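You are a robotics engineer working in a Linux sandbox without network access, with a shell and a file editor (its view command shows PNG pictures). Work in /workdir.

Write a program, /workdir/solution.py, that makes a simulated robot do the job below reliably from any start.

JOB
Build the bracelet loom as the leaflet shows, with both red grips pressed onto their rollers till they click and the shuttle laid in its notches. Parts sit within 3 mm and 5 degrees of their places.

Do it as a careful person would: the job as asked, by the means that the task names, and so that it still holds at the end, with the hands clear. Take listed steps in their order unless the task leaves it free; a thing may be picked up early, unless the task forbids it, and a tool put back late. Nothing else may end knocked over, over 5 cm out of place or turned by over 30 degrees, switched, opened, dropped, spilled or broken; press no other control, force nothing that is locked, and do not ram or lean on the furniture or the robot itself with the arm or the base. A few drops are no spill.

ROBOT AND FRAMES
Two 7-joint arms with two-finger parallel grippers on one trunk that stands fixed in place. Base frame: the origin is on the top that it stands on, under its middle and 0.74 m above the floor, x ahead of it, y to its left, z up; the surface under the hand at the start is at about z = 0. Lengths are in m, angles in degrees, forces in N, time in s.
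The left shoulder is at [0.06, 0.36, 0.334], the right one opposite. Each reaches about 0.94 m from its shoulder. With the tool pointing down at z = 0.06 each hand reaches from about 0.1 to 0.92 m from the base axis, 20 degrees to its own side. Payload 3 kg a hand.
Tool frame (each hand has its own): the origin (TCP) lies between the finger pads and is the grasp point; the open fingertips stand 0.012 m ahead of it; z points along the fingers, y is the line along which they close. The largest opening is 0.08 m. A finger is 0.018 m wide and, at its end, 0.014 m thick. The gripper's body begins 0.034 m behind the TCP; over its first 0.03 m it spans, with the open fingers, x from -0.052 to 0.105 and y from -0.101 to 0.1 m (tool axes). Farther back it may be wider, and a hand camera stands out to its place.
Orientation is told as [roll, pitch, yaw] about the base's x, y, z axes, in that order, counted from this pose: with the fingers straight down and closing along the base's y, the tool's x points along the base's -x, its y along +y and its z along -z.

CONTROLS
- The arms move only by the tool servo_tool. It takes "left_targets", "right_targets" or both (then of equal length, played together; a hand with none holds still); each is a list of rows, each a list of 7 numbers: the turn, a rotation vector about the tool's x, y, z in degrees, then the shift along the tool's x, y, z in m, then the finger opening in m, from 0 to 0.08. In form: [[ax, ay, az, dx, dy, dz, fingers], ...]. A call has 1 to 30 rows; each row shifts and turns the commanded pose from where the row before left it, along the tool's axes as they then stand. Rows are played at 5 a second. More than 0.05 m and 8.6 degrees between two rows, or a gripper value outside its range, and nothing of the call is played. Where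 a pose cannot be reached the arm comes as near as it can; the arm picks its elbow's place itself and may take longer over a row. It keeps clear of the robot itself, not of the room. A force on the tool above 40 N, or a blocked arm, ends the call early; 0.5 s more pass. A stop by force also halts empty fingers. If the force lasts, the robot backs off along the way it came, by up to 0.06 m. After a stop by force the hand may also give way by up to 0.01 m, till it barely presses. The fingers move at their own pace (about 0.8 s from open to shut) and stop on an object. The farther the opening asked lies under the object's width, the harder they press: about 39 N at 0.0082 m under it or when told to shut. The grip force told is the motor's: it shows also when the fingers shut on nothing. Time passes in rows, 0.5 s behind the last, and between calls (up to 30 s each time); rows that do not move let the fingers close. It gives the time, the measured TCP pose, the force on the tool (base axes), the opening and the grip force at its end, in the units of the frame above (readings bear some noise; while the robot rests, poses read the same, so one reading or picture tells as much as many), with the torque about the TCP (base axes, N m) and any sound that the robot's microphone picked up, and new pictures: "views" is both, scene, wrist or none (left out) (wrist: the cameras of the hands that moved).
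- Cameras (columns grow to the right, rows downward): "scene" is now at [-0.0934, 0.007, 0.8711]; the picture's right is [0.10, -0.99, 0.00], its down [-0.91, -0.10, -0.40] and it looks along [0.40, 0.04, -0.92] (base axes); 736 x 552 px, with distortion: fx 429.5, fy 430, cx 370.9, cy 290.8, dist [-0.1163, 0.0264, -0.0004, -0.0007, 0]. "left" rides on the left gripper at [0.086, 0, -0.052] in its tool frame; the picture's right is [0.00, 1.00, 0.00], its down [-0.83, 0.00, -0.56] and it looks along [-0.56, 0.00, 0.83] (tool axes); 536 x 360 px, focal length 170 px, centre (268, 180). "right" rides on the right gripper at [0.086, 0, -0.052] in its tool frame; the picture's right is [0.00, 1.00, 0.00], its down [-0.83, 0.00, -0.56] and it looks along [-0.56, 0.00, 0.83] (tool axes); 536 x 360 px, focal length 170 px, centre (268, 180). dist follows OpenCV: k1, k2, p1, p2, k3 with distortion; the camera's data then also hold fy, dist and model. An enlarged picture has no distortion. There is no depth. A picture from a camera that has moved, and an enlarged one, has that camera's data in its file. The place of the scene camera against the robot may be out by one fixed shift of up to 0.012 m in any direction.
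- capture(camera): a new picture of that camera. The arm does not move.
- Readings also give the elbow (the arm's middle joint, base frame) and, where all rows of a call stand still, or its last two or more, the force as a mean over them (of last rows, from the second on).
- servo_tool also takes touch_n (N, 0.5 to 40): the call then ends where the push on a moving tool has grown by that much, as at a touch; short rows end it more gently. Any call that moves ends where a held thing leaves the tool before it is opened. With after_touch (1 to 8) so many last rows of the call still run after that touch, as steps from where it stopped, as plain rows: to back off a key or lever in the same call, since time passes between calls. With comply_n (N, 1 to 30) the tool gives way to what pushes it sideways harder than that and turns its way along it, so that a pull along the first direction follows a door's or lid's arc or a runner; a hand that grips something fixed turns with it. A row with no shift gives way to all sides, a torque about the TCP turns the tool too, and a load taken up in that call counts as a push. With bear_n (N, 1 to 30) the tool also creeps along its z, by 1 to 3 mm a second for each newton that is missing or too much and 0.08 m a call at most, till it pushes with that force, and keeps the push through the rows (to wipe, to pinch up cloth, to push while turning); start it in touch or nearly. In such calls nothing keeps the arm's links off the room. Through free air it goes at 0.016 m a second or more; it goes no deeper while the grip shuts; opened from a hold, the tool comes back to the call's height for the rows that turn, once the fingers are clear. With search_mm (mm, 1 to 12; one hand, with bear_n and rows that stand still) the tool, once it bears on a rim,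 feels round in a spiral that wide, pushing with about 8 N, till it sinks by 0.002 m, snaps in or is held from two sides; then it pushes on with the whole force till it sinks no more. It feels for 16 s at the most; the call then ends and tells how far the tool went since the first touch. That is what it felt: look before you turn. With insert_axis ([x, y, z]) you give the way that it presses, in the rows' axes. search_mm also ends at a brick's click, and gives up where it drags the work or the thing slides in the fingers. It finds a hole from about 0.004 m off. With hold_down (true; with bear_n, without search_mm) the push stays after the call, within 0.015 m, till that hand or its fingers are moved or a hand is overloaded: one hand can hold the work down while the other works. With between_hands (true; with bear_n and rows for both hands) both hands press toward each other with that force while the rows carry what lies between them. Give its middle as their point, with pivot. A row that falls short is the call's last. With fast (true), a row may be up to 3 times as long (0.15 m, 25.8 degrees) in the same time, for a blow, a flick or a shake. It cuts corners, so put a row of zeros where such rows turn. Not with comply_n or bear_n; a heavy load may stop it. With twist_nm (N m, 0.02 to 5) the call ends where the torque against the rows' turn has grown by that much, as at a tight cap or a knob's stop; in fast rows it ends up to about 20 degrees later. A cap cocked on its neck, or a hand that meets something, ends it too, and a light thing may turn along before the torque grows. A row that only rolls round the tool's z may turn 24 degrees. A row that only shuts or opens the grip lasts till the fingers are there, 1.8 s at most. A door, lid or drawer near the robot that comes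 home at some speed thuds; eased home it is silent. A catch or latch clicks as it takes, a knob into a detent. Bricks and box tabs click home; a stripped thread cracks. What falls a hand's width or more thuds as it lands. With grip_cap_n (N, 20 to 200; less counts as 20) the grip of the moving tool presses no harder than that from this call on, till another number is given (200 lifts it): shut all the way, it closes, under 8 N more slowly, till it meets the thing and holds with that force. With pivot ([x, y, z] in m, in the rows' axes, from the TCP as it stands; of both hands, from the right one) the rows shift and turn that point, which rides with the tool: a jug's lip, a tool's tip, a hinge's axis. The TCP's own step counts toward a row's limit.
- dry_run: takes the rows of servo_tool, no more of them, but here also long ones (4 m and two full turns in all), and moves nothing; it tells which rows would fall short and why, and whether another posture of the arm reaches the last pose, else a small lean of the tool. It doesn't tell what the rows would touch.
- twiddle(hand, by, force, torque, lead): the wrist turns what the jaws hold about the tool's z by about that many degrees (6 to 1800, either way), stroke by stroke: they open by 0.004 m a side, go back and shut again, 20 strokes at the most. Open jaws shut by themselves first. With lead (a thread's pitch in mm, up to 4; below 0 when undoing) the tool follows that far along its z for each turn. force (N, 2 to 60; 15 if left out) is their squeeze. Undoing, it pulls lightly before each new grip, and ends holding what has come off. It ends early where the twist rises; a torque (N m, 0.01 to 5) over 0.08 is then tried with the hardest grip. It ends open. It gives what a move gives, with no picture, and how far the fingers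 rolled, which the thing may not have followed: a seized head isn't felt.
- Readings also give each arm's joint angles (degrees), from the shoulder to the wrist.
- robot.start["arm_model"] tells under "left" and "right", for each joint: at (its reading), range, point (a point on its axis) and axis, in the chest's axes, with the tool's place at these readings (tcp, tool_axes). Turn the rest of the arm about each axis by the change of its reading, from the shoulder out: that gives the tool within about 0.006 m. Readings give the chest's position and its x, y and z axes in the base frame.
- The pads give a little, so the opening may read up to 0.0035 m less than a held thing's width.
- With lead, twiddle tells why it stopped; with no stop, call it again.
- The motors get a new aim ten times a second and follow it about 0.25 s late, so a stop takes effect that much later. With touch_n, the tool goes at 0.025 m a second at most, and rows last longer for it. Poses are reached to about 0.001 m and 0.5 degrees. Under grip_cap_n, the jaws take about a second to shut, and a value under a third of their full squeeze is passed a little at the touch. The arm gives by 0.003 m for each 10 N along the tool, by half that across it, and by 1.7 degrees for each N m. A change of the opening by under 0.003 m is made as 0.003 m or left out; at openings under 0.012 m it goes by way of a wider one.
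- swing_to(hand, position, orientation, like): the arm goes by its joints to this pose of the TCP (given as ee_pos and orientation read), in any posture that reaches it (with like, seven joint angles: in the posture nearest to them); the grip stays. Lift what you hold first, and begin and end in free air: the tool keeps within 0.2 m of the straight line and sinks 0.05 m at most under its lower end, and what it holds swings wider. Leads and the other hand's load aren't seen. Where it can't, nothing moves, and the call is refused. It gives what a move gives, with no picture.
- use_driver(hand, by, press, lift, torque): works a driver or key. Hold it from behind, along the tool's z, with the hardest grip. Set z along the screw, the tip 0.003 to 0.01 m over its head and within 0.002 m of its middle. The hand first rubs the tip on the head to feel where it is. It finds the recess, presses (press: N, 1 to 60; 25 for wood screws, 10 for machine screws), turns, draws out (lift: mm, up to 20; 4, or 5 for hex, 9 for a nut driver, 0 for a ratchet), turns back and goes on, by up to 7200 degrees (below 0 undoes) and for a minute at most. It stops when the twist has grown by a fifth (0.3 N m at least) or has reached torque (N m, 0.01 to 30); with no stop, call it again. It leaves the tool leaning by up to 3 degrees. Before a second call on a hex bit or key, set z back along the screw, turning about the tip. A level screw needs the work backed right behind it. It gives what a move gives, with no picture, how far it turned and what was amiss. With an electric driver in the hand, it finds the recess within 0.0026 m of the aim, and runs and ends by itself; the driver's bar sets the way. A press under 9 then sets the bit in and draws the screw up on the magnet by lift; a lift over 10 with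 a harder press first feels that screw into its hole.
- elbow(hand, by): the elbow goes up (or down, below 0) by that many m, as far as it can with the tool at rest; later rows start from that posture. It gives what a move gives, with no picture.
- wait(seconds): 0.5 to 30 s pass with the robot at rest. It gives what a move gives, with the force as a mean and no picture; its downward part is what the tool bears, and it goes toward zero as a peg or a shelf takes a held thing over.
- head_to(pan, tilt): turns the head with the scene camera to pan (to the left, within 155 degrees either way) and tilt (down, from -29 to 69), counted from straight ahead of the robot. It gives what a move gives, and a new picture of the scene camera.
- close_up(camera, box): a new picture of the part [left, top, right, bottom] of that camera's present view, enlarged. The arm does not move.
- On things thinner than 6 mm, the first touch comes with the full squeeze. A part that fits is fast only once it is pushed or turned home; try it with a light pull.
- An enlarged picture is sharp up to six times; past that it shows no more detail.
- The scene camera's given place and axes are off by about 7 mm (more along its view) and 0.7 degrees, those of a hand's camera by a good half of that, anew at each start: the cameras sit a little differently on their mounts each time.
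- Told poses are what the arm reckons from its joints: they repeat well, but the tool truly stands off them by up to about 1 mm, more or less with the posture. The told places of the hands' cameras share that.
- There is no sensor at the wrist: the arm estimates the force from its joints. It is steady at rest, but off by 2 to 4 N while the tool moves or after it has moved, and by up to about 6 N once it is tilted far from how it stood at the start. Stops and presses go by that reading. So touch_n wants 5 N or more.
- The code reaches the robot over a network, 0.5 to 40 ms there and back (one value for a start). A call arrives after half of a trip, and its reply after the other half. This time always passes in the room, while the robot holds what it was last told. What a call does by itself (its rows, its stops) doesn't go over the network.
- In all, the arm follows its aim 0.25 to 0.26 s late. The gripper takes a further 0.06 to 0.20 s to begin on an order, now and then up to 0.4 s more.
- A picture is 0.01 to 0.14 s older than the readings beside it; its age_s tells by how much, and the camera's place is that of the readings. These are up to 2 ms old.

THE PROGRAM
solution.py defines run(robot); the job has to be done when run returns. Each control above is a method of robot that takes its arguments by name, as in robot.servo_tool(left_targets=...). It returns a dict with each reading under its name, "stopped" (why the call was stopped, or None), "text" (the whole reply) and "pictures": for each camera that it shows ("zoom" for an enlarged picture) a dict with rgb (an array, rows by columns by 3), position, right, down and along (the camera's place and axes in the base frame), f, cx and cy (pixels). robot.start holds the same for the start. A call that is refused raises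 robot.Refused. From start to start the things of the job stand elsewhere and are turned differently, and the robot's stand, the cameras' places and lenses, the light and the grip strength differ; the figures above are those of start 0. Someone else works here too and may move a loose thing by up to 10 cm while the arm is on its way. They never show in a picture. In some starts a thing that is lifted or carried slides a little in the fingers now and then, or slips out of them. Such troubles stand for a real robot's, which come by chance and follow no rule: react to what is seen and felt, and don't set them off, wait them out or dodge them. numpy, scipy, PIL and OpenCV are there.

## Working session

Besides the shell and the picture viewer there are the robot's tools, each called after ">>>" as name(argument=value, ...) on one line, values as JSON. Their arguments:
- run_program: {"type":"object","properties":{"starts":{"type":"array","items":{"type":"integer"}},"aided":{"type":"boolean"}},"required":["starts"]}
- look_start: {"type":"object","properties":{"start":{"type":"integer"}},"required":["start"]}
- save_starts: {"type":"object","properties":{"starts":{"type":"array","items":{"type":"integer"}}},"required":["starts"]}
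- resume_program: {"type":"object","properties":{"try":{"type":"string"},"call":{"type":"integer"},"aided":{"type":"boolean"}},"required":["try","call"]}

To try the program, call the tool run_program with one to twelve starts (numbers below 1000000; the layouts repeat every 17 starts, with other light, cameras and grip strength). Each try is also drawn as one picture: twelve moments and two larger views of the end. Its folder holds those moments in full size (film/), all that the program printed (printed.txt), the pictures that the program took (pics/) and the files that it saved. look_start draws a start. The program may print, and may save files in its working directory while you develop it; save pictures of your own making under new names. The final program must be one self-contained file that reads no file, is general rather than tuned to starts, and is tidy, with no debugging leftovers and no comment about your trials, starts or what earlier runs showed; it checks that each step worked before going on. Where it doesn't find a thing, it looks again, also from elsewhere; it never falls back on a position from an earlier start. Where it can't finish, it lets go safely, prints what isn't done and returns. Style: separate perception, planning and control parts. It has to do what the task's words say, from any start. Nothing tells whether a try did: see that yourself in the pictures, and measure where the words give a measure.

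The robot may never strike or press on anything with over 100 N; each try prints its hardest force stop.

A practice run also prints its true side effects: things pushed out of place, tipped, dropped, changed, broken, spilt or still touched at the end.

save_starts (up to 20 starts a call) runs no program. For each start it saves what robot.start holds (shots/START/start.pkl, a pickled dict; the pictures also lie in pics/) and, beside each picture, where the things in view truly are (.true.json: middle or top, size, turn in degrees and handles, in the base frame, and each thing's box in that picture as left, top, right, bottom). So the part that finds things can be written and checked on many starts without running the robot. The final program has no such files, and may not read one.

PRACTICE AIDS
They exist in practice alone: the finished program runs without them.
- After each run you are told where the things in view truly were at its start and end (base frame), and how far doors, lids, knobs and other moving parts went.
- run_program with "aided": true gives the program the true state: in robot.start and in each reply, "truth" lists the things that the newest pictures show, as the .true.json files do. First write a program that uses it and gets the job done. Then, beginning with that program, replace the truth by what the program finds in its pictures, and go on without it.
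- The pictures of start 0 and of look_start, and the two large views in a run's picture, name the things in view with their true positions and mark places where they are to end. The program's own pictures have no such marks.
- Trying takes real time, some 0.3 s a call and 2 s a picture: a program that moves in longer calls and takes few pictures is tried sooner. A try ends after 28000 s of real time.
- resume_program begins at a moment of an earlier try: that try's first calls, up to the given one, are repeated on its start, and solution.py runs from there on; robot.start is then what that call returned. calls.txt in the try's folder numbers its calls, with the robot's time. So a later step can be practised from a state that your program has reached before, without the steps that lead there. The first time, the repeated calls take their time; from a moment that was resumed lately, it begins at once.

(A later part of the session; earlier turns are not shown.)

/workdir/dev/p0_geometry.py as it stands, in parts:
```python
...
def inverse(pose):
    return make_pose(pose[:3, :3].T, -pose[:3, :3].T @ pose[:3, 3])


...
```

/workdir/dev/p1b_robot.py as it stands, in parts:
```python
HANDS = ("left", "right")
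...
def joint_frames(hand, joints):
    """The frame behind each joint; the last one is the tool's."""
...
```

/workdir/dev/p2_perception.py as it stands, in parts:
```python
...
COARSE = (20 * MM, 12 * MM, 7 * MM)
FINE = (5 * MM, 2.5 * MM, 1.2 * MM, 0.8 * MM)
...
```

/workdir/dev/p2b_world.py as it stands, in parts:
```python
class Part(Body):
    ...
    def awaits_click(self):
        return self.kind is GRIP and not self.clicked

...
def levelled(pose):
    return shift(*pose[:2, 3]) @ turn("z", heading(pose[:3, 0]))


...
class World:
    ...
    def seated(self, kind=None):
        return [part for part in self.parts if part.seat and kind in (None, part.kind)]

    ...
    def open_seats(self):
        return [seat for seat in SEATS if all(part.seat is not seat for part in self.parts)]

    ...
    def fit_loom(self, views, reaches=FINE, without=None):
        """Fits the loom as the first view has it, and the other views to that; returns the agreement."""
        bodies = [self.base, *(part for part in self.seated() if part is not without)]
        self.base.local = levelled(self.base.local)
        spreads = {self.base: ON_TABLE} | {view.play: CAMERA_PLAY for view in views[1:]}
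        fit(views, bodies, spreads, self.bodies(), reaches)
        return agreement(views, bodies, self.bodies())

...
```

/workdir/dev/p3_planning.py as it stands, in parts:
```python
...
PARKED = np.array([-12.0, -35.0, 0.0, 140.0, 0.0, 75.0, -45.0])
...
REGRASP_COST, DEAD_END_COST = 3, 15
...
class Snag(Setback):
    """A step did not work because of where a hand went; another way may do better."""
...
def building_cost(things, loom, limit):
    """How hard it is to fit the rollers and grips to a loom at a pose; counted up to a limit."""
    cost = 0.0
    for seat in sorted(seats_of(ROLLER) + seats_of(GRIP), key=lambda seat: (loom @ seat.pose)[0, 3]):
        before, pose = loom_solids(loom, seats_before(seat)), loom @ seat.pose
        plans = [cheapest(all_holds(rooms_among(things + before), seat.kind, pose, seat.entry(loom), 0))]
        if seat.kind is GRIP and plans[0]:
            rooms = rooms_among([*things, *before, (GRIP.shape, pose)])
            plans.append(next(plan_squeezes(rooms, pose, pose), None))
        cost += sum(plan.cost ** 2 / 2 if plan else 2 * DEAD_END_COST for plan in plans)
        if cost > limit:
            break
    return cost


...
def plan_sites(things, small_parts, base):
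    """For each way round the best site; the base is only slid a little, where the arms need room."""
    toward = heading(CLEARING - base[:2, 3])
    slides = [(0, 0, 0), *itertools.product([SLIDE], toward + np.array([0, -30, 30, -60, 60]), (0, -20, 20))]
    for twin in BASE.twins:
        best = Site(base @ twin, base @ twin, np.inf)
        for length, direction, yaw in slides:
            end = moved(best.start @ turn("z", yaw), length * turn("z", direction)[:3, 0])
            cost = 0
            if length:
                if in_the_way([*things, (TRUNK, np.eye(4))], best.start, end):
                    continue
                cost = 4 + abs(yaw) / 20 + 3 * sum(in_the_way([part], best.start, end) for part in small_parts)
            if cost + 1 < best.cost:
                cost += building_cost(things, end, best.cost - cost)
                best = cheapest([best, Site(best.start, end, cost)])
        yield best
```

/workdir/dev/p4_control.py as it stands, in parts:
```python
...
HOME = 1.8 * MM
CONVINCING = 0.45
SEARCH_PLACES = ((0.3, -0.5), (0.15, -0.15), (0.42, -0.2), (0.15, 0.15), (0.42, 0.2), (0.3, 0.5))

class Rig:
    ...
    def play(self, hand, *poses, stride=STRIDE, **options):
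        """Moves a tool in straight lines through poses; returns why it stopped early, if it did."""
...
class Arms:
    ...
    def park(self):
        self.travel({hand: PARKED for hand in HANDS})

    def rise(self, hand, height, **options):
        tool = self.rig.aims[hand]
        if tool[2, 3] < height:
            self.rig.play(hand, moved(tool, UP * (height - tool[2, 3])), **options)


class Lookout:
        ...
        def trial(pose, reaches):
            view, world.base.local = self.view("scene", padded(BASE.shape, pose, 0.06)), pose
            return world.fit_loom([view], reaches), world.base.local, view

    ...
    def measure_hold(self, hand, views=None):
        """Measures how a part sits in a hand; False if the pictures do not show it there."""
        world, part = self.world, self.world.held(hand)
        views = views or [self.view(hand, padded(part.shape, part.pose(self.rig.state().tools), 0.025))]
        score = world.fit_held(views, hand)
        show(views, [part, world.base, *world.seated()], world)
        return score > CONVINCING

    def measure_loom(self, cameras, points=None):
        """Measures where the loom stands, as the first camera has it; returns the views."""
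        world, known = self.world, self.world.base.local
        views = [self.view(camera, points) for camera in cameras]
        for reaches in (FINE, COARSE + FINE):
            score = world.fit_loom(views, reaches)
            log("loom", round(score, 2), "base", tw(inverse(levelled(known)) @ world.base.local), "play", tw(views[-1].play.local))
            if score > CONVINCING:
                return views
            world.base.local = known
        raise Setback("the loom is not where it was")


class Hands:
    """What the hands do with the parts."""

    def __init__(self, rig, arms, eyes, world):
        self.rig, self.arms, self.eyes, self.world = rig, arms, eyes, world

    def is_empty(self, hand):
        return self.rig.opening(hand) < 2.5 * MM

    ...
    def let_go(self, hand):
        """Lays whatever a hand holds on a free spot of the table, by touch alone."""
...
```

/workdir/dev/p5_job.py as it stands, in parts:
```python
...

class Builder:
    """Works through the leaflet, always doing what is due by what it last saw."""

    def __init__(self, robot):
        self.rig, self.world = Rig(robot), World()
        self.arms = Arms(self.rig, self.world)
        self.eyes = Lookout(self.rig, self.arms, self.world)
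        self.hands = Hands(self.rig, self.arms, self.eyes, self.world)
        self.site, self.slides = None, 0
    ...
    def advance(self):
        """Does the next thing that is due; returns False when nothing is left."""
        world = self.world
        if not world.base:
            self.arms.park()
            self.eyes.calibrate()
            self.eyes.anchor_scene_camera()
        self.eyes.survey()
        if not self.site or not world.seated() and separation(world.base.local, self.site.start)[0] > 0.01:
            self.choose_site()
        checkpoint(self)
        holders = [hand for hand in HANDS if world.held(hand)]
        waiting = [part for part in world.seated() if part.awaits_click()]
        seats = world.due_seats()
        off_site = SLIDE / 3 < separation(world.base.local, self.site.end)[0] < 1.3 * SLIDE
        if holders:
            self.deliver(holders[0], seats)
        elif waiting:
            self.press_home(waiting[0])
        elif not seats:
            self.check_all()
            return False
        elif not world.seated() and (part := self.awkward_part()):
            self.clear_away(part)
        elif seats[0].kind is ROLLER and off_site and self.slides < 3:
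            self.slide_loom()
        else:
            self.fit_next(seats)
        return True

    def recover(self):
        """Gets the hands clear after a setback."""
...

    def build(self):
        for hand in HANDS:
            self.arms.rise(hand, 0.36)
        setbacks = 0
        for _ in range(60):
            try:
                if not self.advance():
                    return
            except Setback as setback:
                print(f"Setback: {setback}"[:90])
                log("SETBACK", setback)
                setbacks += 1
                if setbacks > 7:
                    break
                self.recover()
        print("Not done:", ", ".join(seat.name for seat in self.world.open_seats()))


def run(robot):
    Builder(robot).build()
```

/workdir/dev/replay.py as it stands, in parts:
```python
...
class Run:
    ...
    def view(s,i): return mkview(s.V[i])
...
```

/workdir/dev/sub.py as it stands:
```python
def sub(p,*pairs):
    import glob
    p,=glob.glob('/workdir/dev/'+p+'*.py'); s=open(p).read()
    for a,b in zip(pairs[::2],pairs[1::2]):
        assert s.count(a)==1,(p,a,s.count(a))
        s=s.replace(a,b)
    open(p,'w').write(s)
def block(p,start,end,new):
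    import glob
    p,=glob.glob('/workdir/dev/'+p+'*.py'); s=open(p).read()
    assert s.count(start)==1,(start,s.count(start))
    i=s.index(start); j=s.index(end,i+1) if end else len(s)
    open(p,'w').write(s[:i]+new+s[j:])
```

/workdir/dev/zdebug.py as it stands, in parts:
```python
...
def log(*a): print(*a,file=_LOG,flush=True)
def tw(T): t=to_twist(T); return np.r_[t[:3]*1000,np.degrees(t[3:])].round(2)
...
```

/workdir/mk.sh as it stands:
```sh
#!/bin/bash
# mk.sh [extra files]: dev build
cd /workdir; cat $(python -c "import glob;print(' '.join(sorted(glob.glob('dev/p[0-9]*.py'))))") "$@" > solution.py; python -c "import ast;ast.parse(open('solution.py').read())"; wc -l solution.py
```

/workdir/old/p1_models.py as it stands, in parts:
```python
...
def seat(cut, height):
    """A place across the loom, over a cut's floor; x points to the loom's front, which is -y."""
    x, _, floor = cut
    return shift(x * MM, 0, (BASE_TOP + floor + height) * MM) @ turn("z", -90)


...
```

```bash
cd /workdir && cat dev/p2_perception.py
```

```text
# ======================================================================================
# Perception
# ======================================================================================

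# A colour is a stroke in the plane of log(red/green) and log(blue/green), counted from the
# table's colour: its two ends and its width.
COLOURS = {
    "wood": ((0.29, -0.35), (0.47, -0.70), 0.10),
    "brown": ((0.30, -0.14), (0.60, -0.51), 0.10),
    "red": ((0.62, -0.12), (1.25, -0.26), 0.15),
    "pink": ((0.55, 0.06), (0.75, 0.17), 0.14),
    "teal": ((-0.32, -0.03), (-0.85, -0.04), 0.18),
    "white": ((0.14, -0.16), (0.24, -0.29), 0.09),
    "steel": ((0.0, 0.0), (0.2, -0.15), 0.15),
    "any": ((0.0, 0.0), (0.1, 0.0), 10.0),
}
# How far a pose may be off before a fit: along its own x, y, z in mm, then round them in degrees.
ON_TABLE = (10, 10, 0.5, 0.05, 0.05, 5)
FIRM_IN_HAND, SLID_IN_HAND = (1, 0.8, 1, 0.2, 0.5, 0.3), (10, 0.8, 10, 0.3, 15, 0.4)
IN_SEAT, ON_AXLE = (1.5, 1, 1, 1.5, 1, 1), (4, 1, 1, 20, 1, 1)
FREE = (10, 10, 10, 10, 10, 10)
HAND_MOUNT, SCENE_MOUNT = (5, 5, 5, 0.6, 0.6, 0.6), (6, 6, 8, 0.5, 0.5, 0.5)
ARM_PLAY, CAMERA_PLAY = (0.5, 0.5, 0.5, 0.04, 0.04, 0.04), (2, 2, 2, 0.2, 0.2, 0.2)
# How far from its expected place an edge is looked for, round by round.
COARSE = (20 * MM, 12 * MM, 7 * MM)
FINE = (5 * MM, 2.5 * MM, 1.2 * MM, 0.8 * MM)


def ramp(value, start, end):
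    """Runs from 0 at start to 1 at end."""
    return np.clip((value - start) / (end - start), 0, 1)


def chroma(rgb):
    logs = np.log(rgb.astype(np.float32) + 4)
    return logs[..., ::2] - logs[..., 1:2]


def table_chroma(rgb):
    """The table is the bluest large thing in view, which gives a camera's colour cast."""
    values = chroma(cv2.GaussianBlur(rgb, (0, 0), 2)).reshape(-1, 2)
    blueness = values[:, 1] - values[:, 0]
    low, high = np.percentile(blueness, (82, 97))
    return np.median(values[(blueness >= low) & (blueness <= high)], axis=0)


class Frame:
    """A pose relative to a parent, which is another frame, a hand's name or None."""

    def __init__(self, local, parent=None):
        self.local, self.parent = local, parent

    def expected(self):
        """The local pose that a fit keeps near to."""
        return self.local

    def pose(self, tools=None):
        if self.parent is None:
            return self.local
        outer = tools[self.parent] if self.parent in HANDS else self.parent.pose(tools)
        return outer @ self.local

    def chain(self):
        return [self] + (self.parent.chain() if isinstance(self.parent, Frame) else [])


class Correction(Frame):
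    """How a camera or a held part truly sits against its reckoned pose."""

    def __init__(self, parent=None):
        super().__init__(np.eye(4), parent)

    def expected(self):
        return np.eye(4)


class Body(Frame):
    """A frame that carries a shape."""

    def __init__(self, shape, local=None, parent=None):
        super().__init__(local, parent)
        self.shape = shape


def told_pose(picture, camera, state):
    """Where the robot reckons a camera to be."""
    if camera in HANDS:
        return state.tools[camera] @ HAND_CAMERA
    axes = np.array([picture["right"], picture["down"], picture["along"]]).T
    return make_pose(Rotation.from_matrix(axes).as_matrix(), picture["position"])


def window_round(picture, points):
    """The part of a camera's picture that holds points, which are given in the camera's frame."""
    flat = points[:, :2] / np.maximum(points[:, 2:], 0.01)
    if picture.get("dist") is not None:
        square = dot(flat, flat)[:, None].clip(max=2)
        flat = flat * (1 + picture["dist"][0] * square + picture["dist"][1] * square ** 2)
    size = np.array(picture["rgb"].shape[1::-1])
    pixels = (flat * picture["f"] + (picture["cx"], picture["cy"])).clip(0, size)
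    half = size * np.clip((np.ptp(pixels, axis=0) / size).max(), 1 / 6, 1) / 2
    middle = ((pixels.min(axis=0) + pixels.max(axis=0)) / 2).clip(half, size - half)
    return np.r_[middle - half, middle + half].round().astype(int).tolist()


def padded(shape, pose, margin):
    """Corners of a box that holds a posed shape with a margin to spare."""
    return apply(pose, box(*zip(shape.low - margin, shape.high + margin)) / MM)


class View:
    """A picture without distortion, with its camera and the robot's state at that moment."""

    def __init__(self, picture, camera, mount, cast, state):
        rgb = picture["rgb"]
        self.focal = picture["f"]
        self.centre = np.array([picture["cx"], picture["cy"]]) - 0.5
        if picture.get("dist") is not None:
            pinhole = np.diag([self.focal, self.focal, 1.0])
            pinhole[:2, 2] = self.centre
            lens = pinhole.copy()
            lens[1, 1] = picture["fy"]
            rgb = cv2.undistort(rgb, lens, np.asarray(picture["dist"], float), None, pinhole)
        self.image = cv2.GaussianBlur(rgb.astype(np.float32), (0, 0), 0.8)
        self.size = np.array(rgb.shape[1::-1])
        self.told = told_pose(picture, camera, state)
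        self.mount, self.play, self.state = mount, Correction(), state
        self._chroma, self._misses = chroma(self.image) - cast, {}
        self.shade_leeway = 1.25 + 4 * ramp(self.image.mean(axis=-1), 75, 15) ** 2
        self.covered = self._robot_mask()

    def pose(self):
        return self.told @ self.play.local @ self.mount.local

    def project(self, points):
        seen = apply(inverse(self.pose()), points)
        return seen[..., :2] / np.maximum(seen[..., 2:], 1e-3) * self.focal + self.centre

    def scale(self, place):
        """Pixels to the metre at a place."""
        return self.focal / np.linalg.norm(place - self.pose()[:3, 3])

    def on_plane(self, pixels, height):
        """Where the rays through pixels meet a level plane."""
        camera, flat = self.pose(), (np.asarray(pixels) - self.centre) / self.focal
        rays = np.concatenate([flat, np.ones_like(flat[..., :1])], axis=-1) @ camera[:3, :3].T
        return camera[:3, 3] + rays * (height - camera[2, 3]) / np.minimum(rays[..., 2:], -1e-6)

    def likeness(self, colour, leeway=1.0):
        """How much each pixel looks like a colour, from 0 to 1."""
        if colour not in self._misses:
            start, end, width = (np.float32(value) for value in COLOURS[colour])
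            stroke, offset = end - start, self._chroma - start
            share = np.clip(offset @ stroke / (stroke @ stroke), 0, 1)
            self._misses[colour] = np.linalg.norm(offset - share[..., None] * stroke, axis=-1) / width
        return ramp(self._misses[colour] / leeway, 1, 0.5).astype(np.float32)

    def outline(self, corners):
        return cv2.convexHull(self.project(corners).clip(-1e4, 1e4).astype(np.float32))[:, 0]

    def _robot_mask(self):
        """Pixels that show the robot rather than the table."""
        mask = np.zeros(self.size[::-1], np.uint8)
        to_camera = inverse(self.pose())
        for hand in HANDS:
            balls = arm_balls(hand, joint_frames(hand, self.state.joints[hand]))
            for ball, radius in zip(apply(to_camera, balls)[1:], BALL_RADII[1:]):
                if ball[2] > 1.5 * radius:
                    corners = apply(self.pose(), ball + radius * ROUND)
                    cv2.fillConvexPoly(mask, self.outline(corners).round().astype(np.int32), 1)
        return mask

    def gripper_solids(self):
        tools, openings = self.state.tools, self.state.openings
        return [solid for hand in HANDS
                for solid in [(PALM, tools[hand]), *finger_solids(tools[hand], openings[hand])]]


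ROUND = unit(box((-1, 0, 1), (-1, 0, 1), (-1, 0, 1)))


class Edges:
    """The edges of a body that a view should show, and the evidence for them in the picture."""

    STEP = 0.75

    def __init__(self, view, body, others):
        self.view, self.body = view, body
        shape, pose = body.shape, body.pose(view.state.tools)
        eye = view.pose()[:3, 3]
        sight = unit(apply(inverse(pose), eye) - shape.edge_points)
        first, second = shape.edge_normals
        facing = np.stack([dot(first, sight), dot(second, sight)])
        # A flat face that is seen at a grazing angle mirrors the room and has no colour of its own.
        rim = (facing - np.where(dot(first, second) < 0.3, 0.1, 0)).prod(axis=0) < 0
        crease = (facing.min(axis=0) > 0.15) & (dot(first, second) < 0.3)
        across = np.cross(shape.edge_directions, sight)
        chosen = (rim | crease) & (np.linalg.norm(across, axis=1) > 0.25)
        across = unit(across * np.sign(dot(across, first + second))[:, None])
        inset = (first + second) / (1 + dot(first, second))[:, None]
        points = shape.edge_points + (rim * shape.bevel)[:, None] * (across - inset)

        world = apply(pose, shape.edge_points)
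        pixels = view.project(world)
        chosen &= ((pixels > 4) & (pixels < view.size - 5)).all(axis=1)
        index = np.flatnonzero(chosen)
        index = index[view.covered[tuple(pixels[index].round().astype(int).T[::-1])] == 0]
        solids = [(other.shape, other.pose(view.state.tools)) for other in others if other is not body]
        for solid, place in [(shape, pose), *solids, *view.gripper_solids()]:
            local = inverse(place)
            index = index[~solid.hides(apply(local, eye), apply(local, world[index]))]
        self.points, self.across, self.rim = points[index], across[index], rim[index]
        self.directions, self.colours = shape.edge_directions[index], shape.edge_colours[index]

    def scan(self, reach, off_colour=0.1):
        """Scores, along the normal of each edge point, how much the picture looks like that edge.

        Sheen can hide a part's colour, so an edge of another colour still counts as off_colour.
        """
        view, pose = self.view, self.body.pose(self.view.state.tools)
        self.world = apply(pose, self.points)
        self.seen = apply(inverse(view.pose()), self.world)
        self.scale = view.focal / np.maximum(self.seen[:, 2], 0.01)
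        self.pixels = view.project(self.world)
        along = unit(view.project(apply(pose, self.points + MM * self.directions)) - self.pixels)
        outward = view.project(apply(pose, self.points + MM * self.across)) - self.pixels
        self.normals = unit(outward - along * dot(outward, along)[:, None])
        self.reach = np.clip(reach * self.scale, 2, 50)
        count = int(self.reach.max() / self.STEP) + 8
        self.offsets = np.arange(-count, count + 1) * self.STEP
        grid = np.float32(self.pixels[:, None] + self.offsets[:, None] * self.normals[:, None])

        def sample(image):
            return cv2.remap(image, grid, None, cv2.INTER_LINEAR, borderMode=cv2.BORDER_REPLICATE)

        profile = sample(view.image)
        self.slope = np.linalg.norm(gaussian_filter1d(profile, 1.2, axis=1, order=1), axis=-1)
        contrast = self.slope / (gaussian_filter1d(profile.mean(axis=-1), 4, axis=1) + 40)
        likeness = np.zeros(grid.shape[:2], np.float32)
        for colour in np.unique(self.colours):
            rows = self.colours == colour
            likeness[rows] = sample(view.likeness(colour, view.shade_leeway))[rows]
        likeness = off_colour + (1 - off_colour) * gaussian_filter1d(likeness, 1.5, axis=1)
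        inside, outside = np.roll(likeness, 5, axis=1), np.roll(likeness, -5, axis=1)
        plausible = inside * np.where(self.rim[:, None], 1 - 0.5 * outside, 0.5 * outside)
        peaks = (self.slope >= np.roll(self.slope, 1, 1)) & (self.slope > np.roll(self.slope, -1, 1))
        peaks &= np.abs(self.offsets) <= self.reach[:, None]
        self.scores = peaks * plausible * contrast ** 2 / (contrast ** 2 + 0.025 ** 2)

    def match(self, expected):
        """Offset in pixels and score of the best edge near an expected offset, for each point."""
        nearness = np.exp(-2 * ((self.offsets - expected[:, None]) / self.reach[:, None]) ** 2)
        best = (self.scores * nearness).argmax(axis=1).clip(1, len(self.offsets) - 2)
        rows = np.arange(len(best))
        before, at, after = (self.slope[rows, best + k] for k in (-1, 0, 1))
        fine = 0.5 * (after - before) / np.maximum(2 * at - before - after, 1e-6)
        return self.offsets[best] + self.STEP * fine.clip(-1, 1), self.scores[rows, best]

    def jacobians(self):
        """How each point moves along its normal when one of the frames under it is moved."""
        view = self.view
        depth = -dot(self.normals, self.seen[:, :2] / self.seen[:, 2:])
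        pull = np.c_[self.normals, depth] * self.scale[:, None]
        camera = -np.c_[pull, np.cross(self.seen, pull)]
        found = {view.mount: camera, view.play: camera}
        for frame in self.body.chain():
            pose = frame.pose(view.state.tools)
            local = pull @ view.pose()[:3, :3].T @ pose[:3, :3]
            found[frame] = np.c_[local, np.cross(apply(inverse(pose), self.world), local)]
        return found


def visible_edges(views, bodies, others):
    edges = [Edges(view, body, others) for view in views for body in bodies]
    return [edge for edge in edges if len(edge.points) > 3]


def fit(views, bodies, spreads, others=(), reaches=FINE):
    """Adjusts frames until the edges of the bodies lie on the edges in the pictures.

    spreads tells for each frame to adjust how far it may be off; others may hide the bodies.
    """
    columns = {frame: slice(6 * k, 6 * k + 6) for k, frame in enumerate(spreads)}
    before = [inverse(frame.expected()) for frame in spreads]
    units = np.repeat([MM, np.radians(1)], 3)
    stiffness = np.concatenate([(np.array(spread) * units) ** -2.0 for spread in spreads.values()])
    for reach in reaches:
        terms = []
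        for edges in visible_edges(views, bodies, others):
            edges.scan(reach, 0.3 * ramp(reach, 6 * MM, 2.5 * MM))
            jacobian = np.zeros((len(edges.points), len(stiffness)))
            for frame, block in edges.jacobians().items():
                if frame in columns:
                    jacobian[:, columns[frame]] = block
            terms.append((edges, jacobian))
        drift = np.concatenate([to_twist(back @ frame.local) for back, frame in zip(before, spreads)])
        step = np.zeros(len(stiffness))
        for tolerance in (1.0, 0.6, 0.4, 0.3):
            normal, gradient = np.diag(stiffness), -stiffness * drift
            for edges, jacobian in terms:
                expected = jacobian @ step
                offsets, scores = edges.match(expected)
                variance = 8 * (0.3 ** 2 + (0.12 * MM * edges.scale) ** 2)
                miss = (offsets - expected) / (tolerance * edges.reach)
                weighted = jacobian.T * (scores ** 2 / variance / (1 + miss ** 2) ** 2)
                normal, gradient = normal + weighted @ jacobian, gradient + weighted @ offsets
            step = np.linalg.solve(normal, gradient)
        for frame, column in columns.items():
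            frame.local = frame.local @ from_twist(step[column])


def agreement(views, bodies, others=()):
    """The share of the bodies' visible edges that the pictures bear out, from 0 to 1."""
    found = total = 0.0
    for edges in visible_edges(views, bodies, others):
        edges.scan(0.8 * MM)
        weights = np.where(edges.rim, 1, 0.5)
        found += ramp(edges.scores.max(axis=1) / weights, 0.1, 0.4) @ weights
        total += weights.sum()
    return found / (total + 4)


WORK_AREA = np.array([(0.0, -0.75), (0.66, 0.7)])


def silhouette(view, shape, pose, colour=None, corner=(0, 0), size=None):
    """Mask of a shape, or of its pieces of one colour, in a window of the picture."""
    mask = np.zeros((view.size if size is None else size)[::-1], np.uint8)
    for corners, piece_colour in zip(shape.pieces, shape.colours):
        if colour in (None, piece_colour):
            outline = (view.outline(apply(pose, corners)) - corner) * 16
            cv2.fillConvexPoly(mask, outline.round().astype(np.int32), 1, shift=4)
    return mask


class ColourSearch:
    """Looks for a kind of part anywhere on the table by the patch of colour that it would show."""

    RING = 3

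    def __init__(self, view, kind, known):
        self.view, self.kind = view, kind
        self.unseen = view.covered > 0
        solids = [(body.shape, body.pose(view.state.tools)) for body in known]
        for shape, pose in solids + view.gripper_solids():
            if apply(inverse(view.pose()) @ pose, shape.corners)[:, 2].min() > 0.01:
                self.unseen |= silhouette(view, shape, pose) > 0
        self.likeness = np.where(self.unseen, np.float32(0.2), view.likeness(kind.colour))

    def _scores(self, pose, slack):
        """How well the patch fits for each shift of up to slack pixels; 1 is perfect."""
        pixels = self.view.project(apply(pose, self.kind.shape.corners))
        corner = np.floor(pixels.min(axis=0)).astype(int) - self.RING - 2
        size = np.ceil(pixels.max(axis=0)).astype(int) + self.RING + 3 - corner
        if (size > 2 * self.view.size).any():
            return np.zeros((2 * slack + 1, 2 * slack + 1), np.float32)
        patch = silhouette(self.view, self.kind.shape, pose, self.kind.colour, corner, size)
        whole = silhouette(self.view, self.kind.shape, pose, None, corner, size)
        ring = cv2.dilate(whole, None, iterations=self.RING + 1) - cv2.dilate(whole, None)
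        inner = patch * cv2.blur(np.float32(patch), (3, 3)) ** 3
        kernel = np.float32(inner / max(inner.sum(), 1) - 0.7 * ring / max(ring.sum(), 1))
        window = cv2.warpAffine(self.likeness, np.c_[np.eye(2), slack - corner].astype(float),
                                tuple((size + 2 * slack).tolist()), flags=cv2.INTER_NEAREST,
                                borderValue=0.2)
        return cv2.matchTemplate(window, kernel, cv2.TM_CCORR)

    def slide(self, pose, slack):
        """The best score near a pose, and the pose shifted there."""
        _, score, _, place = cv2.minMaxLoc(self._scores(pose, slack))
        middle = apply(pose, self.kind.shape.middle)
        there = self.view.on_plane(self.view.project(middle) + place - slack, middle[2])
        return score, moved(pose, there - middle)

    def is_gone(self, pose):
        """True if the place is in plain view and does not show the part."""
        patch = silhouette(self.view, self.kind.shape, pose, self.kind.colour) > 0
        return patch.any() and self.unseen[patch].mean() < 0.25 and self.slide(pose, 2)[0] < 0.3

    def _blobs(self):
        """Middle pixel and half size of each patch of the colour that lies in the work area."""
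        _, _, stats, _ = cv2.connectedComponentsWithStats(np.uint8(self.likeness > 0.5))
        for left, top, width, height, area in stats[1:]:
            pixel = np.array([left + width / 2, top + height / 2])
            place = self.view.on_plane(pixel, 0.02)
            scale = self.view.scale(place)
            inside = (WORK_AREA[0] < place[:2]).all() and (place[:2] < WORK_AREA[1]).all()
            if inside and area > max(12, (0.25 * self.kind.shape.radius * scale) ** 2):
                yield pixel, min(60, max(width, height) // 2 + 2)

    def best_turn(self, pixel, slack, lie, yaws=range(0, 360, 10)):
        """Score and pose of the best match near a pixel, for one way to lie."""
        centre = self.kind.shape.middle
        middle = apply(lie, centre)

        def placed(place, yaw):
            return shift(*place[:2]) @ turn("z", yaw) @ shift(*-middle[:2]) @ lie

        place = self.view.on_plane(pixel, middle[2])
        for narrower in (3, 1, 0):
            trials = [(*self.slide(placed(place, yaw), slack), yaw) for yaw in yaws]
            score, pose, yaw = max(trials, key=lambda trial: trial[0])
            place, yaws, slack = apply(pose, centre), yaw + narrower * np.arange(-2, 3), 4
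        return score, pose

    def candidates(self, least=0.33):
        """Scores and poses of what may be the part, the likeliest first."""
        found = [self.best_turn(pixel, slack, lie)
                 for pixel, slack in self._blobs() for lie in self.kind.lies]
        return sorted((hit for hit in found if hit[0] > least), key=lambda hit: -hit[0])
```

```bash
cd /workdir && cat dev/p1_models.py; sed -n 1,30p dev/p0_geometry.py; grep -n "^def \|^class \|    def " dev/p0_geometry.py dev/p1b_robot.py
```

```text
# ======================================================================================
# Models: the kit, the loom that the leaflet shows, and the robot
# ======================================================================================

BASE_TOP = 22
SIDE_Y = 45
SIDE_TOP = 56
TENON_X, TENON_DEPTH = 80, 12
AXLE_RADIUS, AXLE_TIP, AXLE_TAIL = 5, 68, -53
# The cuts in a side's upper edge, in millimetres: middle, width and height of the floor.
ROLLER_CUTS = ((-105, 11, 30), (105, 11, 30))
COMB_CUTS = ((-65, 7, 44), (65, 7, 44))
HEDDLE_CUT = (-18, 9, 38)
SHUTTLE_CUT = (25, 25.5, 49)


def base_shape():
    inner, outer, half = SIDE_Y - 6.1, SIDE_Y + 6.1, 15.1
    heights = (9, BASE_TOP)
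    pieces = [box((-140, 140), (-66, 66), (0, 9))]
    pieces += [box((-140, 140), ys, heights) for ys in ((-66, -outer), (-inner, inner), (outer, 66))]
    pieces += [box(xs, ys, heights) for ys in ((-outer, -inner), (inner, outer)) for xs in (
        (-140, -TENON_X - half), (half - TENON_X, TENON_X - half), (TENON_X + half, 140))]
    shape = Shape([(piece, "brown") for piece in pieces])
    on_outside = (np.abs(shape.edge_points[:, :2]) > shape.high[:2] - MM).any(axis=1)
    shape.bevel = 2.3 * MM * on_outside
    return shape


def side_shape():
    cuts = sorted([*ROLLER_CUTS, *COMB_CUTS, HEDDLE_CUT, SHUTTLE_CUT])
    walls = [-130, *(x + sign * width / 2 for x, width, _ in cuts for sign in (-1, 1)), 130]
    pieces = [box((-130, 130), (-6, 6), (0, 30))]
    pieces += [box((x - width / 2, x + width / 2), (-6, 6), (30, floor))
               for x, width, floor in cuts if floor > 30]
    for left, right in zip(walls[::2], walls[1::2]):
        a, b = (4 if abs(wall) == 130 else 1.3 for wall in (left, right))
        pieces.append(plate([(left, 30), (right, 30), (left, SIDE_TOP - a), (left + a, SIDE_TOP),
                             (right - b, SIDE_TOP), (right, SIDE_TOP - b)], 12))
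    for x in (-TENON_X, TENON_X):
        pieces.append(plate([(x + sign * half, z) for sign in (-1, 1)
                             for half, z in ((15, 0), (15, -9), (13.5, -TENON_DEPTH))], 12))
    return Shape([(piece, "wood") for piece in pieces], bevel=0.5 * MM)


def roller_shape():
    drum = lathe([(-38, 12), (-36, 14), (36, 14), (38, 12)], 8, phase=0.5)
    long_end = lathe([(38, AXLE_RADIUS), (AXLE_TIP - 2, AXLE_RADIUS), (AXLE_TIP, 3.6)], 16)
    short_end = lathe([(AXLE_TAIL, AXLE_RADIUS), (-38, AXLE_RADIUS)], 16)
    return Shape([(drum, "wood"), (long_end, "steel"), (short_end, "steel")])


def grip_shape():
    """The bore opens toward +x; the origin lies in the middle of the ribbed ring."""
    core = lathe([(-14, 12), (-11, 15), (7, 15)], 24)
    rib = np.vstack([box((-7, 7), (-3.4, 3.4), (14.5,)), box((-7, 7), (-0.8, 0.8), (16.7,))])
    ribs = [apply(turn("x", angle), rib) for angle in range(0, 360, 30)]
    cap = lathe([(-14.1, 12), (-14, 12)], 24)
    # The bore's rim tells the two ends apart, so its edge counts threefold.
    bore_rims = [(lathe([(7, AXLE_RADIUS), (7.1, AXLE_RADIUS)], 16), "any")] * 3
    return Shape([(piece, "red") for piece in [core, cap, *ribs]] + bore_rims)


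def comb_shape():
    pieces = [box((-62, 62), (-3, 3), (8, 28)), box((-35, 35), (-3, 3), (28, 32)),
              plate([(s * x, z) for s in (-1, 1) for x, z in ((38.4, 8), (38.4, 1.5), (37, 0))], 6)]
    hook = ((51.6, 8), (51.6, 3), (54.5, 0), (58.5, 0), (62, 3.5), (62, 8))
    pieces += [plate([(sign * x, z) for x, z in hook], 6) for sign in (-1, 1)]
    return Shape([(piece, "teal") for piece in pieces], bevel=0.3 * MM)


def heddle_shape():
    pieces = [box((-37, 37), (-4, 4), (0, 72)), box((-60, -37), (-4, 4), (30, 52)),
              box((37, 60), (-4, 4), (30, 52))]
    return Shape([(piece, "white") for piece in pieces], bevel=0.5 * MM)


def shuttle_shape():
    prong = ((31, 0), (65, 0), (75, 7), (75, 12), (31, 12))
    pieces = [(np.array([(sx * x, sy * y, z) for x, y in prong for z in (-2.5, 2.5)]) * MM, "wood")
              for sx in (-1, 1) for sy in (-1, 1)]
    yarn = lathe([(-31, 12.5), (31, 12.5)], 16) * (1, 1, 8.6 / 12.5)
    return Shape(pieces + [(yarn, "pink")])


def leaflet_shape():
    """A leaning board with a white margin; the origin is the middle of its foot."""
    margin = [box((-210, 210), (0, 2), zs) for zs in ((0, 8), (289, 297))]
    margin += [box(xs, (0, 2), (8, 289)) for xs in ((-210, -202), (202, 210))]
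    pieces = [(piece, "white") for piece in margin] + [(box((-202, 202), (0, 2), (8, 289)), "any")]
    return Shape([(apply(turn("x", -27), piece), colour) for piece, colour in pieces])


@dataclass
class Pinch:
    """A way to hold a part: the tool's pose on it, the width there and how much it is disliked."""
    pose: np.ndarray
    width: float
    cost: float


def pinches(xs, zs, width, roll=0, y=0):
    """Pinches on a grid in millimetres; the first x and the first z are the best."""
    return [Pinch(shift(x * MM, y * MM, z * MM) @ turn("x", roll), width * MM,
                  abs(x) / 25 + abs(z - zs[0]) / 8) for x in xs for z in zs]


def edge_pinches(xs, z, width, thickness):
    """Pinches from edge to edge, for a plate that lies on either face."""
    return [pinch for sign in (-1, 1)
            for pinch in pinches(xs, (z,), width, roll=90, y=sign * (15 - thickness / 2))]


@dataclass(eq=False)
class Kind:
    """A kind of part, with the turns that leave it alike, its ways to lie and to be held."""
    name: str
    shape: Shape
    colour: str
    twins: list
    lies: list
    pinches: list = field(default_factory=list)
    rest: Shape = None
    tilts: tuple = (0, 15, 30, 45, 60, 75)
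    stand_backs: tuple = (0,)


def turns(axis, count):
    return [turn(axis, 360 * k / count) for k in range(count)]


def lying(height, axis="x", degrees=0):
    return shift(z=height * MM) @ turn(axis, degrees)


LEAFLET = Kind("leaflet", leaflet_shape(), "white", turns("z", 1), [lying(0)])
BASE = Kind("base", base_shape(), "brown", turns("z", 2), [lying(0)])
SIDE = Kind("side", side_shape(), "wood", turns("z", 1),
            [lying(18), lying(6, "x", 90), lying(6, "x", -90)],
            pinches((0, -42, 49), (36, 46), 12) + edge_pinches((0, -42, 49), 28, 56, 12),
            rest=Shape([(box((-107, 107), (-23, 23), (-18, -12)), "any"),
                        (box((-107, 107), (-13, 13), (-12, 10)), "any")]))
ROLLER = Kind("roller", roller_shape(), "wood", turns("x", 8), [lying(13)],
              pinches((0, -14, 14, -27, 27), (2.5,), 26))
GRIP = Kind("grip", grip_shape(), "red", turns("x", 12),
            [lying(16.4), lying(7, "y", 90), lying(14, "y", -90)],
            pinches((-10, -7, -3, 3), (0,), 33), tilts=(0, 15, 35, 45, 55, 75), stand_backs=(0, 6))
COMB = Kind("comb", comb_shape(), "teal", turns("z", 2), [lying(6), lying(3, "x", 90)],
            pinches((0, -24, 24), (28, 33, 38.3), 6) + edge_pinches((0, -24, 24), 16, 32, 6),
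            rest=Shape([(box((-35, 35), (-25, 25), (-6, 0)), "any"),
                        (box((-35, 35), (-9, 9), (0, 12)), "any")]))
HEDDLE = Kind("heddle", heddle_shape(), "white", turns("z", 2), [lying(6), lying(4, "x", 90)],
              pinches((0, -24, 24), (66,), 8) + edge_pinches((-50, 50), 41, 22, 8), rest=COMB.rest)
SHUTTLE = Kind("shuttle", shuttle_shape(), "pink",
               [a @ b for a in turns("z", 2) for b in turns("x", 2)], [lying(8.6)],
               pinches((0, -20, 20, -45, 45, -62, 62), (7, 10), 25))
KIT = ((SHUTTLE, 1), (SIDE, 2), (ROLLER, 2), (GRIP, 2), (COMB, 2), (HEDDLE, 1))
UNSURVEYED = Shape([(box((0, 700), (-800, 800), (0, 80)), "any")])


@dataclass(eq=False)
class Seat:
    """A part's place in the loom's frame, and the stroke over which it slides in."""
    name: str
    kind: Kind
    pose: np.ndarray
    depth: float
    direction: tuple = (0, 0, -1)

    def way_in(self, loom):
        return loom[:3, :3] @ self.direction

    def entry(self, loom):
        """The level shift from the seat to where the part is brought down."""
        return tuple(-(self.depth + 0.012) * self.way_in(loom) * (1, 1, 0))


def across(cut, height):
    """A pose across the loom, over a cut's floor; x points to the loom's front, which is -y."""
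    x, _, floor = cut
    return shift(x * MM, 0, (BASE_TOP + floor + height) * MM) @ turn("z", -90)


ENDS = ("left", "right")
GRIP_ON_ROLLER = shift(x=60.5 * MM) @ turn("z", 180)
SEATS = [
    *(Seat(f"{name} side", SIDE, shift(0, y * MM, BASE_TOP * MM), TENON_DEPTH * MM)
      for name, y in (("back", SIDE_Y), ("front", -SIDE_Y))),
    *(Seat(f"{end} roller", ROLLER, across(cut, AXLE_RADIUS), 34 * MM)
      for end, cut in zip(ENDS, ROLLER_CUTS)),
    *(Seat(f"{end} grip", GRIP, across(cut, AXLE_RADIUS) @ GRIP_ON_ROLLER, 15 * MM, (0, 1, 0))
      for end, cut in zip(ENDS, ROLLER_CUTS)),
    *(Seat(f"{end} comb", COMB, across(cut, -8), 20 * MM) for end, cut in zip(ENDS, COMB_CUTS)),
    Seat("heddle", HEDDLE, across(HEDDLE_CUT, -30), 48 * MM),
    Seat("shuttle", SHUTTLE, across(SHUTTLE_CUT, 2.5), 7 * MM)]


def seats_of(kind):
    return [seat for seat in SEATS if seat.kind is kind]


def seats_before(seat):
    return SEATS[:SEATS.index(seat)]
"""Builds the bracelet loom with two arms.

The file has six parts: geometry, the models of the kit and the robot, perception, planning,
control, and the job itself. Lengths are in metres, angles in degrees unless a name says
otherwise, and poses are 4 x 4 matrices.
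"""
import contextlib
import functools
import itertools
from dataclasses import dataclass, field, replace

import cv2
import numpy as np
from scipy.ndimage import gaussian_filter1d
from scipy.sparse.csgraph import dijkstra
from scipy.spatial import ConvexHull
from scipy.spatial.distance import cdist
from scipy.spatial.transform import Rotation

# ======================================================================================
# Geometry
# ======================================================================================

MM = 0.001
UP = np.array([0.0, 0.0, 1.0])


def shift(x=0.0, y=0.0, z=0.0):
    pose = np.eye(4)
    pose[:3, 3] = x, y, z
dev/p0_geometry.py:28:def shift(x=0.0, y=0.0, z=0.0):
dev/p0_geometry.py:34:def turn(axis, degrees):
dev/p0_geometry.py:42:def make_pose(rotation, position):
dev/p0_geometry.py:48:def inverse(pose):
dev/p0_geometry.py:52:def apply(pose, points):
dev/p0_geometry.py:56:def moved(pose, offset):
dev/p0_geometry.py:61:def from_twist(twist):
dev/p0_geometry.py:65:def to_twist(pose):
dev/p0_geometry.py:70:def separation(a, b):
dev/p0_geometry.py:76:def between(a, b, share):
dev/p0_geometry.py:80:def unit(vectors):
dev/p0_geometry.py:84:def dot(a, b):
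dev/p0_geometry.py:88:def heading(vector):
dev/p0_geometry.py:92:def box(xs, ys, zs):
dev/p0_geometry.py:97:def plate(outline, thickness):
dev/p0_geometry.py:102:def lathe(rings, corners, phase=0.0):
dev/p0_geometry.py:108:class Shape:
dev/p0_geometry.py:113:    def __init__(self, pieces, bevel=0.0):
dev/p0_geometry.py:125:    def _planes_of(corners):
dev/p0_geometry.py:129:    def _sample_edges(self):
dev/p0_geometry.py:155:    def distance(self, points):
dev/p0_geometry.py:159:    def hides(self, eye, points):
dev/p1b_robot.py:44:def joint_frames(hand, joints):
dev/p1b_robot.py:55:def arm_balls(hand, frames):
dev/p1b_robot.py:60:def finger_solids(tool, opening):
dev/p1b_robot.py:64:def postures(hand, tool):
dev/p1b_robot.py:66:    def about(axis, radians):
dev/p1b_robot.py:95:class RobotState:
```

View /workdir/start0/pics/000_scene.png

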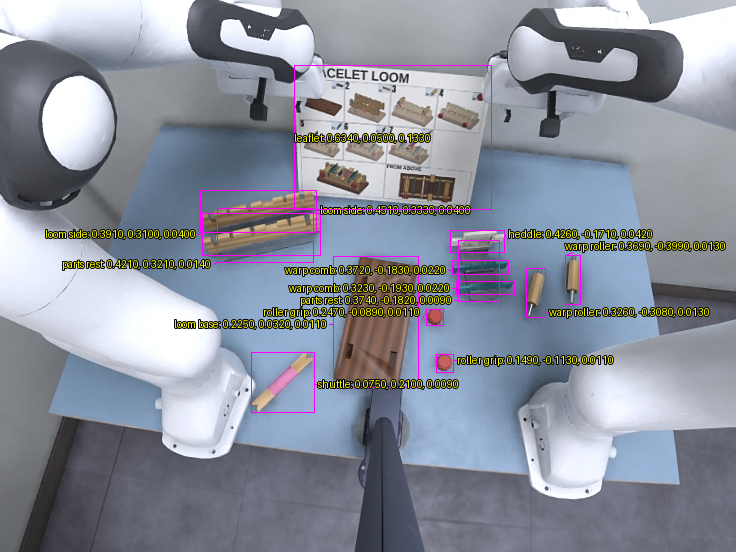

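```bash
cd /workdir && sed -n 105,171p dev/p0_geometry.py; cat brief.sh ctx.sh; cat dev/t_awk.py; cat dev/replay.py; ls runs | tail -30; ls runs/025_start0 | head -30
```

```text
    return np.array([(x, r * np.cos(a), r * np.sin(a)) for x, r in rings for a in angles]) * MM


class Shape:
    """A solid made of convex pieces, each a pair of corners and colour name."""

    SPACING = 1.5 * MM

    def __init__(self, pieces, bevel=0.0):
        self.pieces = [corners for corners, _ in pieces]
        self.colours = [colour for _, colour in pieces]
        self.bevel = bevel
        self.corners = np.vstack(self.pieces)
        self.low, self.high = self.corners.min(axis=0), self.corners.max(axis=0)
        self.middle = (self.low + self.high) / 2
        self.radius = np.linalg.norm(self.corners, axis=1).max()
        self.planes = [self._planes_of(corners) for corners in self.pieces]
        self._sample_edges()

    @staticmethod
    def _planes_of(corners):
        planes = ConvexHull(corners).equations
        return planes[np.unique(planes.round(5) + 0.0, axis=0, return_index=True)[1]]

    def _sample_edges(self):
        """Points along the outer edges, with the direction and the two face normals at each."""
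        rows = []
        for index, (corners, planes) in enumerate(zip(self.pieces, self.planes)):
            on_face = np.abs(corners @ planes[:, :3].T + planes[:, 3]) < 1e-7
            for i, j in itertools.combinations(range(len(planes)), 2):
                ends = corners[on_face[:, i] & on_face[:, j]]
                if len(ends) < 2:
                    continue
                along = unit(np.cross(planes[i, :3], planes[j, :3]))
                start, length = ends[np.argmin(ends @ along)], np.ptp(ends @ along)
                count = max(1, round(length / self.SPACING))
                for k in range(count):
                    point = start + along * length * (k + 0.5) / count
                    rows.append([*point, *along, *planes[i, :3], *planes[j, :3], index])
        rows = np.array(rows)
        point, along, first, second = (rows[:, k:k + 3] for k in (0, 3, 6, 9))
        outer = np.ones(len(rows), bool)
        for normal, onward in ((first, np.cross(along, first)), (second, np.cross(second, along))):
            outer &= self.distance(point + 0.2 * MM * onward - 0.005 * MM * normal) > 0
        self.edge_points, self.edge_directions = point[outer], along[outer]
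        self.edge_normals = first[outer], second[outer]
        self.edge_colours = np.array(self.colours)[rows[outer, 12].astype(int)]
        probes = np.vstack([self.corners, self.edge_points])
        self.probes = probes[np.unique((probes / (4 * MM)).round(), axis=0, return_index=True)[1]]

    def distance(self, points):
        """A lower bound of the distance from each point to the solid; negative inside."""
        return np.min([(points @ p[:, :3].T + p[:, 3]).max(axis=-1) for p in self.planes], axis=0)

    def hides(self, eye, points):
        """Tells for each point whether the solid lies between it and the eye."""
        rays = points - eye
        hidden = np.zeros(len(points), bool)
        near = np.flatnonzero(np.linalg.norm(np.cross(unit(rays), eye), axis=1) < self.radius)
        for planes in self.planes if len(near) else ():
            slope = rays[near] @ planes[:, :3].T
            slope[np.abs(slope) < 1e-12] = 1e-12
            crossing = -(planes[:, :3] @ eye + planes[:, 3] + 0.05 * MM) / slope
            enters = np.where(slope < 0, crossing, 0).max(axis=1).clip(min=0)
            leaves = np.where(slope > 0, crossing, 1).min(axis=1).clip(max=1)
            hidden[near] |= enters < leaves
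        return hidden
#!/bin/bash
# brief.sh runs...: one paragraph per run
for R in "$@"; do echo "## $R $(grep -oE '^  #[0-9]+ t[0-9]+' $R/log.txt | tail -1) $(grep CHECKPOINT $R/log.txt | tail -1)"; grep -E "^(=====|SETBACK|SLID|gone|EXAMINE|searched)|left the tool" $R/log.txt | sed -E 's/===== //; s/.*(#[0-9]+) .*left the tool.*/DROP\1/; s/ lean 0//; s/ +/ /g; s/(searched [-0-9.]+).*/\1/' | cut -c1-${W:-110} | tr '\n' ';'; echo; done
#!/bin/bash
# ctx.sh run pattern before after [nth]
X=${X-"|^  #[0-9]+ t.* g [-0-9.]+ (dq[0-9]+)? *$"}
grep -vE "^found|^squeeze|INSPECT.*scene|^awk|^track (side|roller|comb|heddle)|^scene loom|scene$|^CHECK$X" runs/$1/log.txt | sed -E 's/np.float64//g; s/array//g; s/ +/ /g; s/\[ /[/g; s/, / /g; s/ \]/]/g' > /tmp/ctx.txt
n=$(grep -nE "$2" /tmp/ctx.txt | sed -n "${5:-1}p" | cut -d: -f1); sed -n "$((n-$3)),$((n+$4))p" /tmp/ctx.txt | cut -c1-${W:-200}
exec(open('dev/offline.py').read())
exec(open('dev/t_plan.py').read().split("if __name__")[0].split('\n',1)[1])
def from_layout(s):
    b=Builder(Fake()); w=b.world; base,parts,fixed=layout(s)
    w.base=Body(BASE.shape,base); w.furniture=[Body(*f) for f in fixed if f[0] is LEAFLET.shape]
    for k,T in parts: w.add(Part(k,T if k is not GRIP else T@inverse(GRIP.lies[0])@GRIP.lies[1]))
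    for h in HANDS: setq(b,h,PARKED)
    return b
if __name__=='__main__':
  for s in map(int,sys.argv[1:]):
    b=from_layout(s); t=time.time(); print('layout',s,len(b.world.parts)); b.choose_site(); t1=time.time(); p=b.awkward_part(); print(' ->',p and p.kind.name,round(t1-t),round(time.time()-t1),flush=True)
exec(open('/workdir/dev/offline.py').read())
def log(*a): pass
def load_worlds(run):
    out={}
    with open(run+'/worlds.pkl','rb') as f:
        while True:
            try: i,s,t=pickle.load(f)
            except EOFError: break
            out[i]=(s,t)
    return out
class Run:
    def __init__(s,name):
        s.name=name; s.path='/workdir/runs/'+name; s.V=load_views(s.path); s.W=load_worlds(s.path); s.lines=open(s.path+'/log.txt').read().split('\n')
    def at(s,i):
        restore(B,s.W[i][0]); return B.world
    def view(s,i): return mkview(s.V[i])
    def events(s,prefix):
        """(line, ids of the views taken just before it)"""
        ids=[]; fresh=True
        for l in s.lines:
            w=l.split()
            if len(w)>2 and w[0][0]=="#" and w[1]!="view" and "INSPECT" in prefix: continue
            if len(w)>2 and w[1]=='view':
                ids=[int(w[2])] if fresh else ids+[int(w[2])]; fresh=False
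            else:
                if l.startswith(prefix) and not fresh: yield l,ids
                fresh=True
B=Builder(Fake())
012_start5
012_start8
013_start20
014_start20
015_start20
016_start20
017_start20
018_start20
019_start20
020_start20
021_start0
021_start1
021_start14
021_start2
021_start4
021_start5
021_start7
021_start9
022_start2
023_start2
024_start14
025_start0
025_start10
025_start12
025_start13
025_start14
025_start4
025_start6
025_start8
025_start9
calls.txt
ck101.pkl
ck141.pkl
ck181.pkl
ck196.pkl
ck239.pkl
ck281.pkl
ck325.pkl
ck354.pkl
ck364.pkl
ck399.pkl
ck429.pkl
ck469.pkl
ck509.pkl
ck548.pkl
ck602.pkl
ck63.pkl
ck88.pkl
film
film.png
log.txt
o022.jpg
o024.jpg
o040.jpg
o041.jpg
o042.jpg
o043.jpg
o046.jpg
o047.jpg
o050.jpg
```

```bash
cd /workdir && cp -r dev /tmp/dev_bak_0400 && cat > /tmp/e1.py <<'EOF'
exec(open('dev/sub.py').read())
sub('p3','cost += sum(plan.cost ** 2 / 2 if plan else 2 * DEAD_END_COST for plan in plans)',
 'cost += sum((plan.cost if plan else DEAD_END_COST) ** 2 / 2 for plan in plans)',
 '(0, -20, 20))]','(0, -23, 23))]')
sub('p4','CONVINCING = 0.45\n','CONVINCING, LIKELY = 0.45, 0.33\n',
 '        return score > CONVINCING\n','        return score > LIKELY\n')
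block('p4','    def measure_loom(','class Hands:','''    def measure_loom(self, cameras, points=None):
        """Measures where the loom stands, as the first camera has it; returns the views."""
        world, known, trials = self.world, self.world.base.local, []
        views = [self.view(camera, points) for camera in cameras]
        for reaches, handicap in ((FINE, 0), (COARSE + FINE, 0.1)):
            world.base.local = known
            trials.append((world.fit_loom(views, reaches) - handicap, world.base.local))
            log("loom", round(trials[-1][0], 2), "base", tw(inverse(levelled(known)) @ world.base.local), "play", tw(views[-1].play.local))
            if trials[-1][0] > CONVINCING:
                break
        score, world.base.local = max(trials, key=lambda trial: trial[0])
        if score < LIKELY:
            world.base.local = known
            raise Snag("the loom is not seen where it was")
        return views


''')
block('p5','    def build(self):','def run(robot)','''    def give_up(self):
        world = self.world
        for hand in filter(world.held, HANDS):
            with contextlib.suppress(Setback):
                self.hands.let_go(hand)
        with contextlib.suppress(Setback):
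            self.arms.park()
        undone = [f"the {seat.name} is not fitted" for seat in world.open_seats()]
        undone += [f"the {part.seat.name} has not clicked" for part in world.seated() if part.awaits_click()]
        print("Not done:", "; ".join(undone) or "the finished loom could not be checked")

    def build(self):
        """Goes on until the loom is built or many steps in a row have brought it no further."""
        furthest, patience = 0, PATIENCE
        while patience:
            try:
                if not self.advance():
                    print("The loom is built.")
                    return
            except Setback as setback:
                print(f"Setback: {setback}"[:90])
                log("SETBACK", setback)
                with contextlib.suppress(Setback):
                    self.recover()
            done = sum(1 + part.clicked for part in self.world.seated())
            furthest, patience = max(furthest, done), PATIENCE if done > furthest else patience - 1
        self.give_up()


''')
sub('p5','''        if not world.base:
            self.arms.park()
''','''        if not world.base:
            for hand in HANDS:
                self.arms.rise(hand, 0.36)
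            self.arms.park()
''','class Builder:','PATIENCE = 12\n\n\nclass Builder:')
EOF
python /tmp/e1.py && ./mk.sh dev/zdebug.py && python - <<'EOF'
exec(open('dev/offline.py').read())
print(joint_frames('left',PARKED)[-1])
EOF
cat dev/offline.py; time python dev/t_awk.py 12
```

```text
2602 solution.py
[[-0.839  0.545  0.     0.419]
 [ 0.545  0.839  0.     0.436]
 [-0.     0.    -1.     0.413]
 [ 0.     0.     0.     1.   ]]
exec(open('/workdir/dev/common.py').read())
def log(*a): print(*a)
def show(*a): pass
_N=[0,0]
_s=open('/workdir/dev/zdebug.py').read(); exec(_s[_s.index('def restore'):_s.index('#END')] if '#END' in _s else _s[_s.index('def restore'):])
class Fake:
    def __init__(s): s.start=pickle.load(open('/workdir/shots/0/start.pkl','rb'))
def builder(ck,**joints):
    b=Builder(Fake()); restore(b,pickle.load(open(ck,'rb')))
    for h in HANDS: setq(b,h,joints.get(h,PARKED))
    return b
def setq(b,h,q):
    T=joint_frames(h,q)[-1]; r=b.rig.reading
    r[h+'_joint angles']=list(q); r[h+'_ee_pos']=T[:3,3]; r[h+'_orientation']=Rotation.from_matrix((T@FINGERS_DOWN)[:3,:3]).as_euler('xyz',degrees=True)
layout 12 10
sites [(np.float64(128.6), array([0., 0., 0., 0., 0., 0.])), (np.float64(46.5), array([ 41.91,  -2.72,   0.  ,   0.  ,   0.  , -23.  ]))]
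awkward roller 0.0 0.0
awkward roller 0.7 0.7
awkward shuttle 0.5 0.4
awkward grip 1.3 1.7
awkward grip 0.5 1.5
 -> None 281 37
real	5m19.135s
user	5m16.361s
sys	0m0.093s
```

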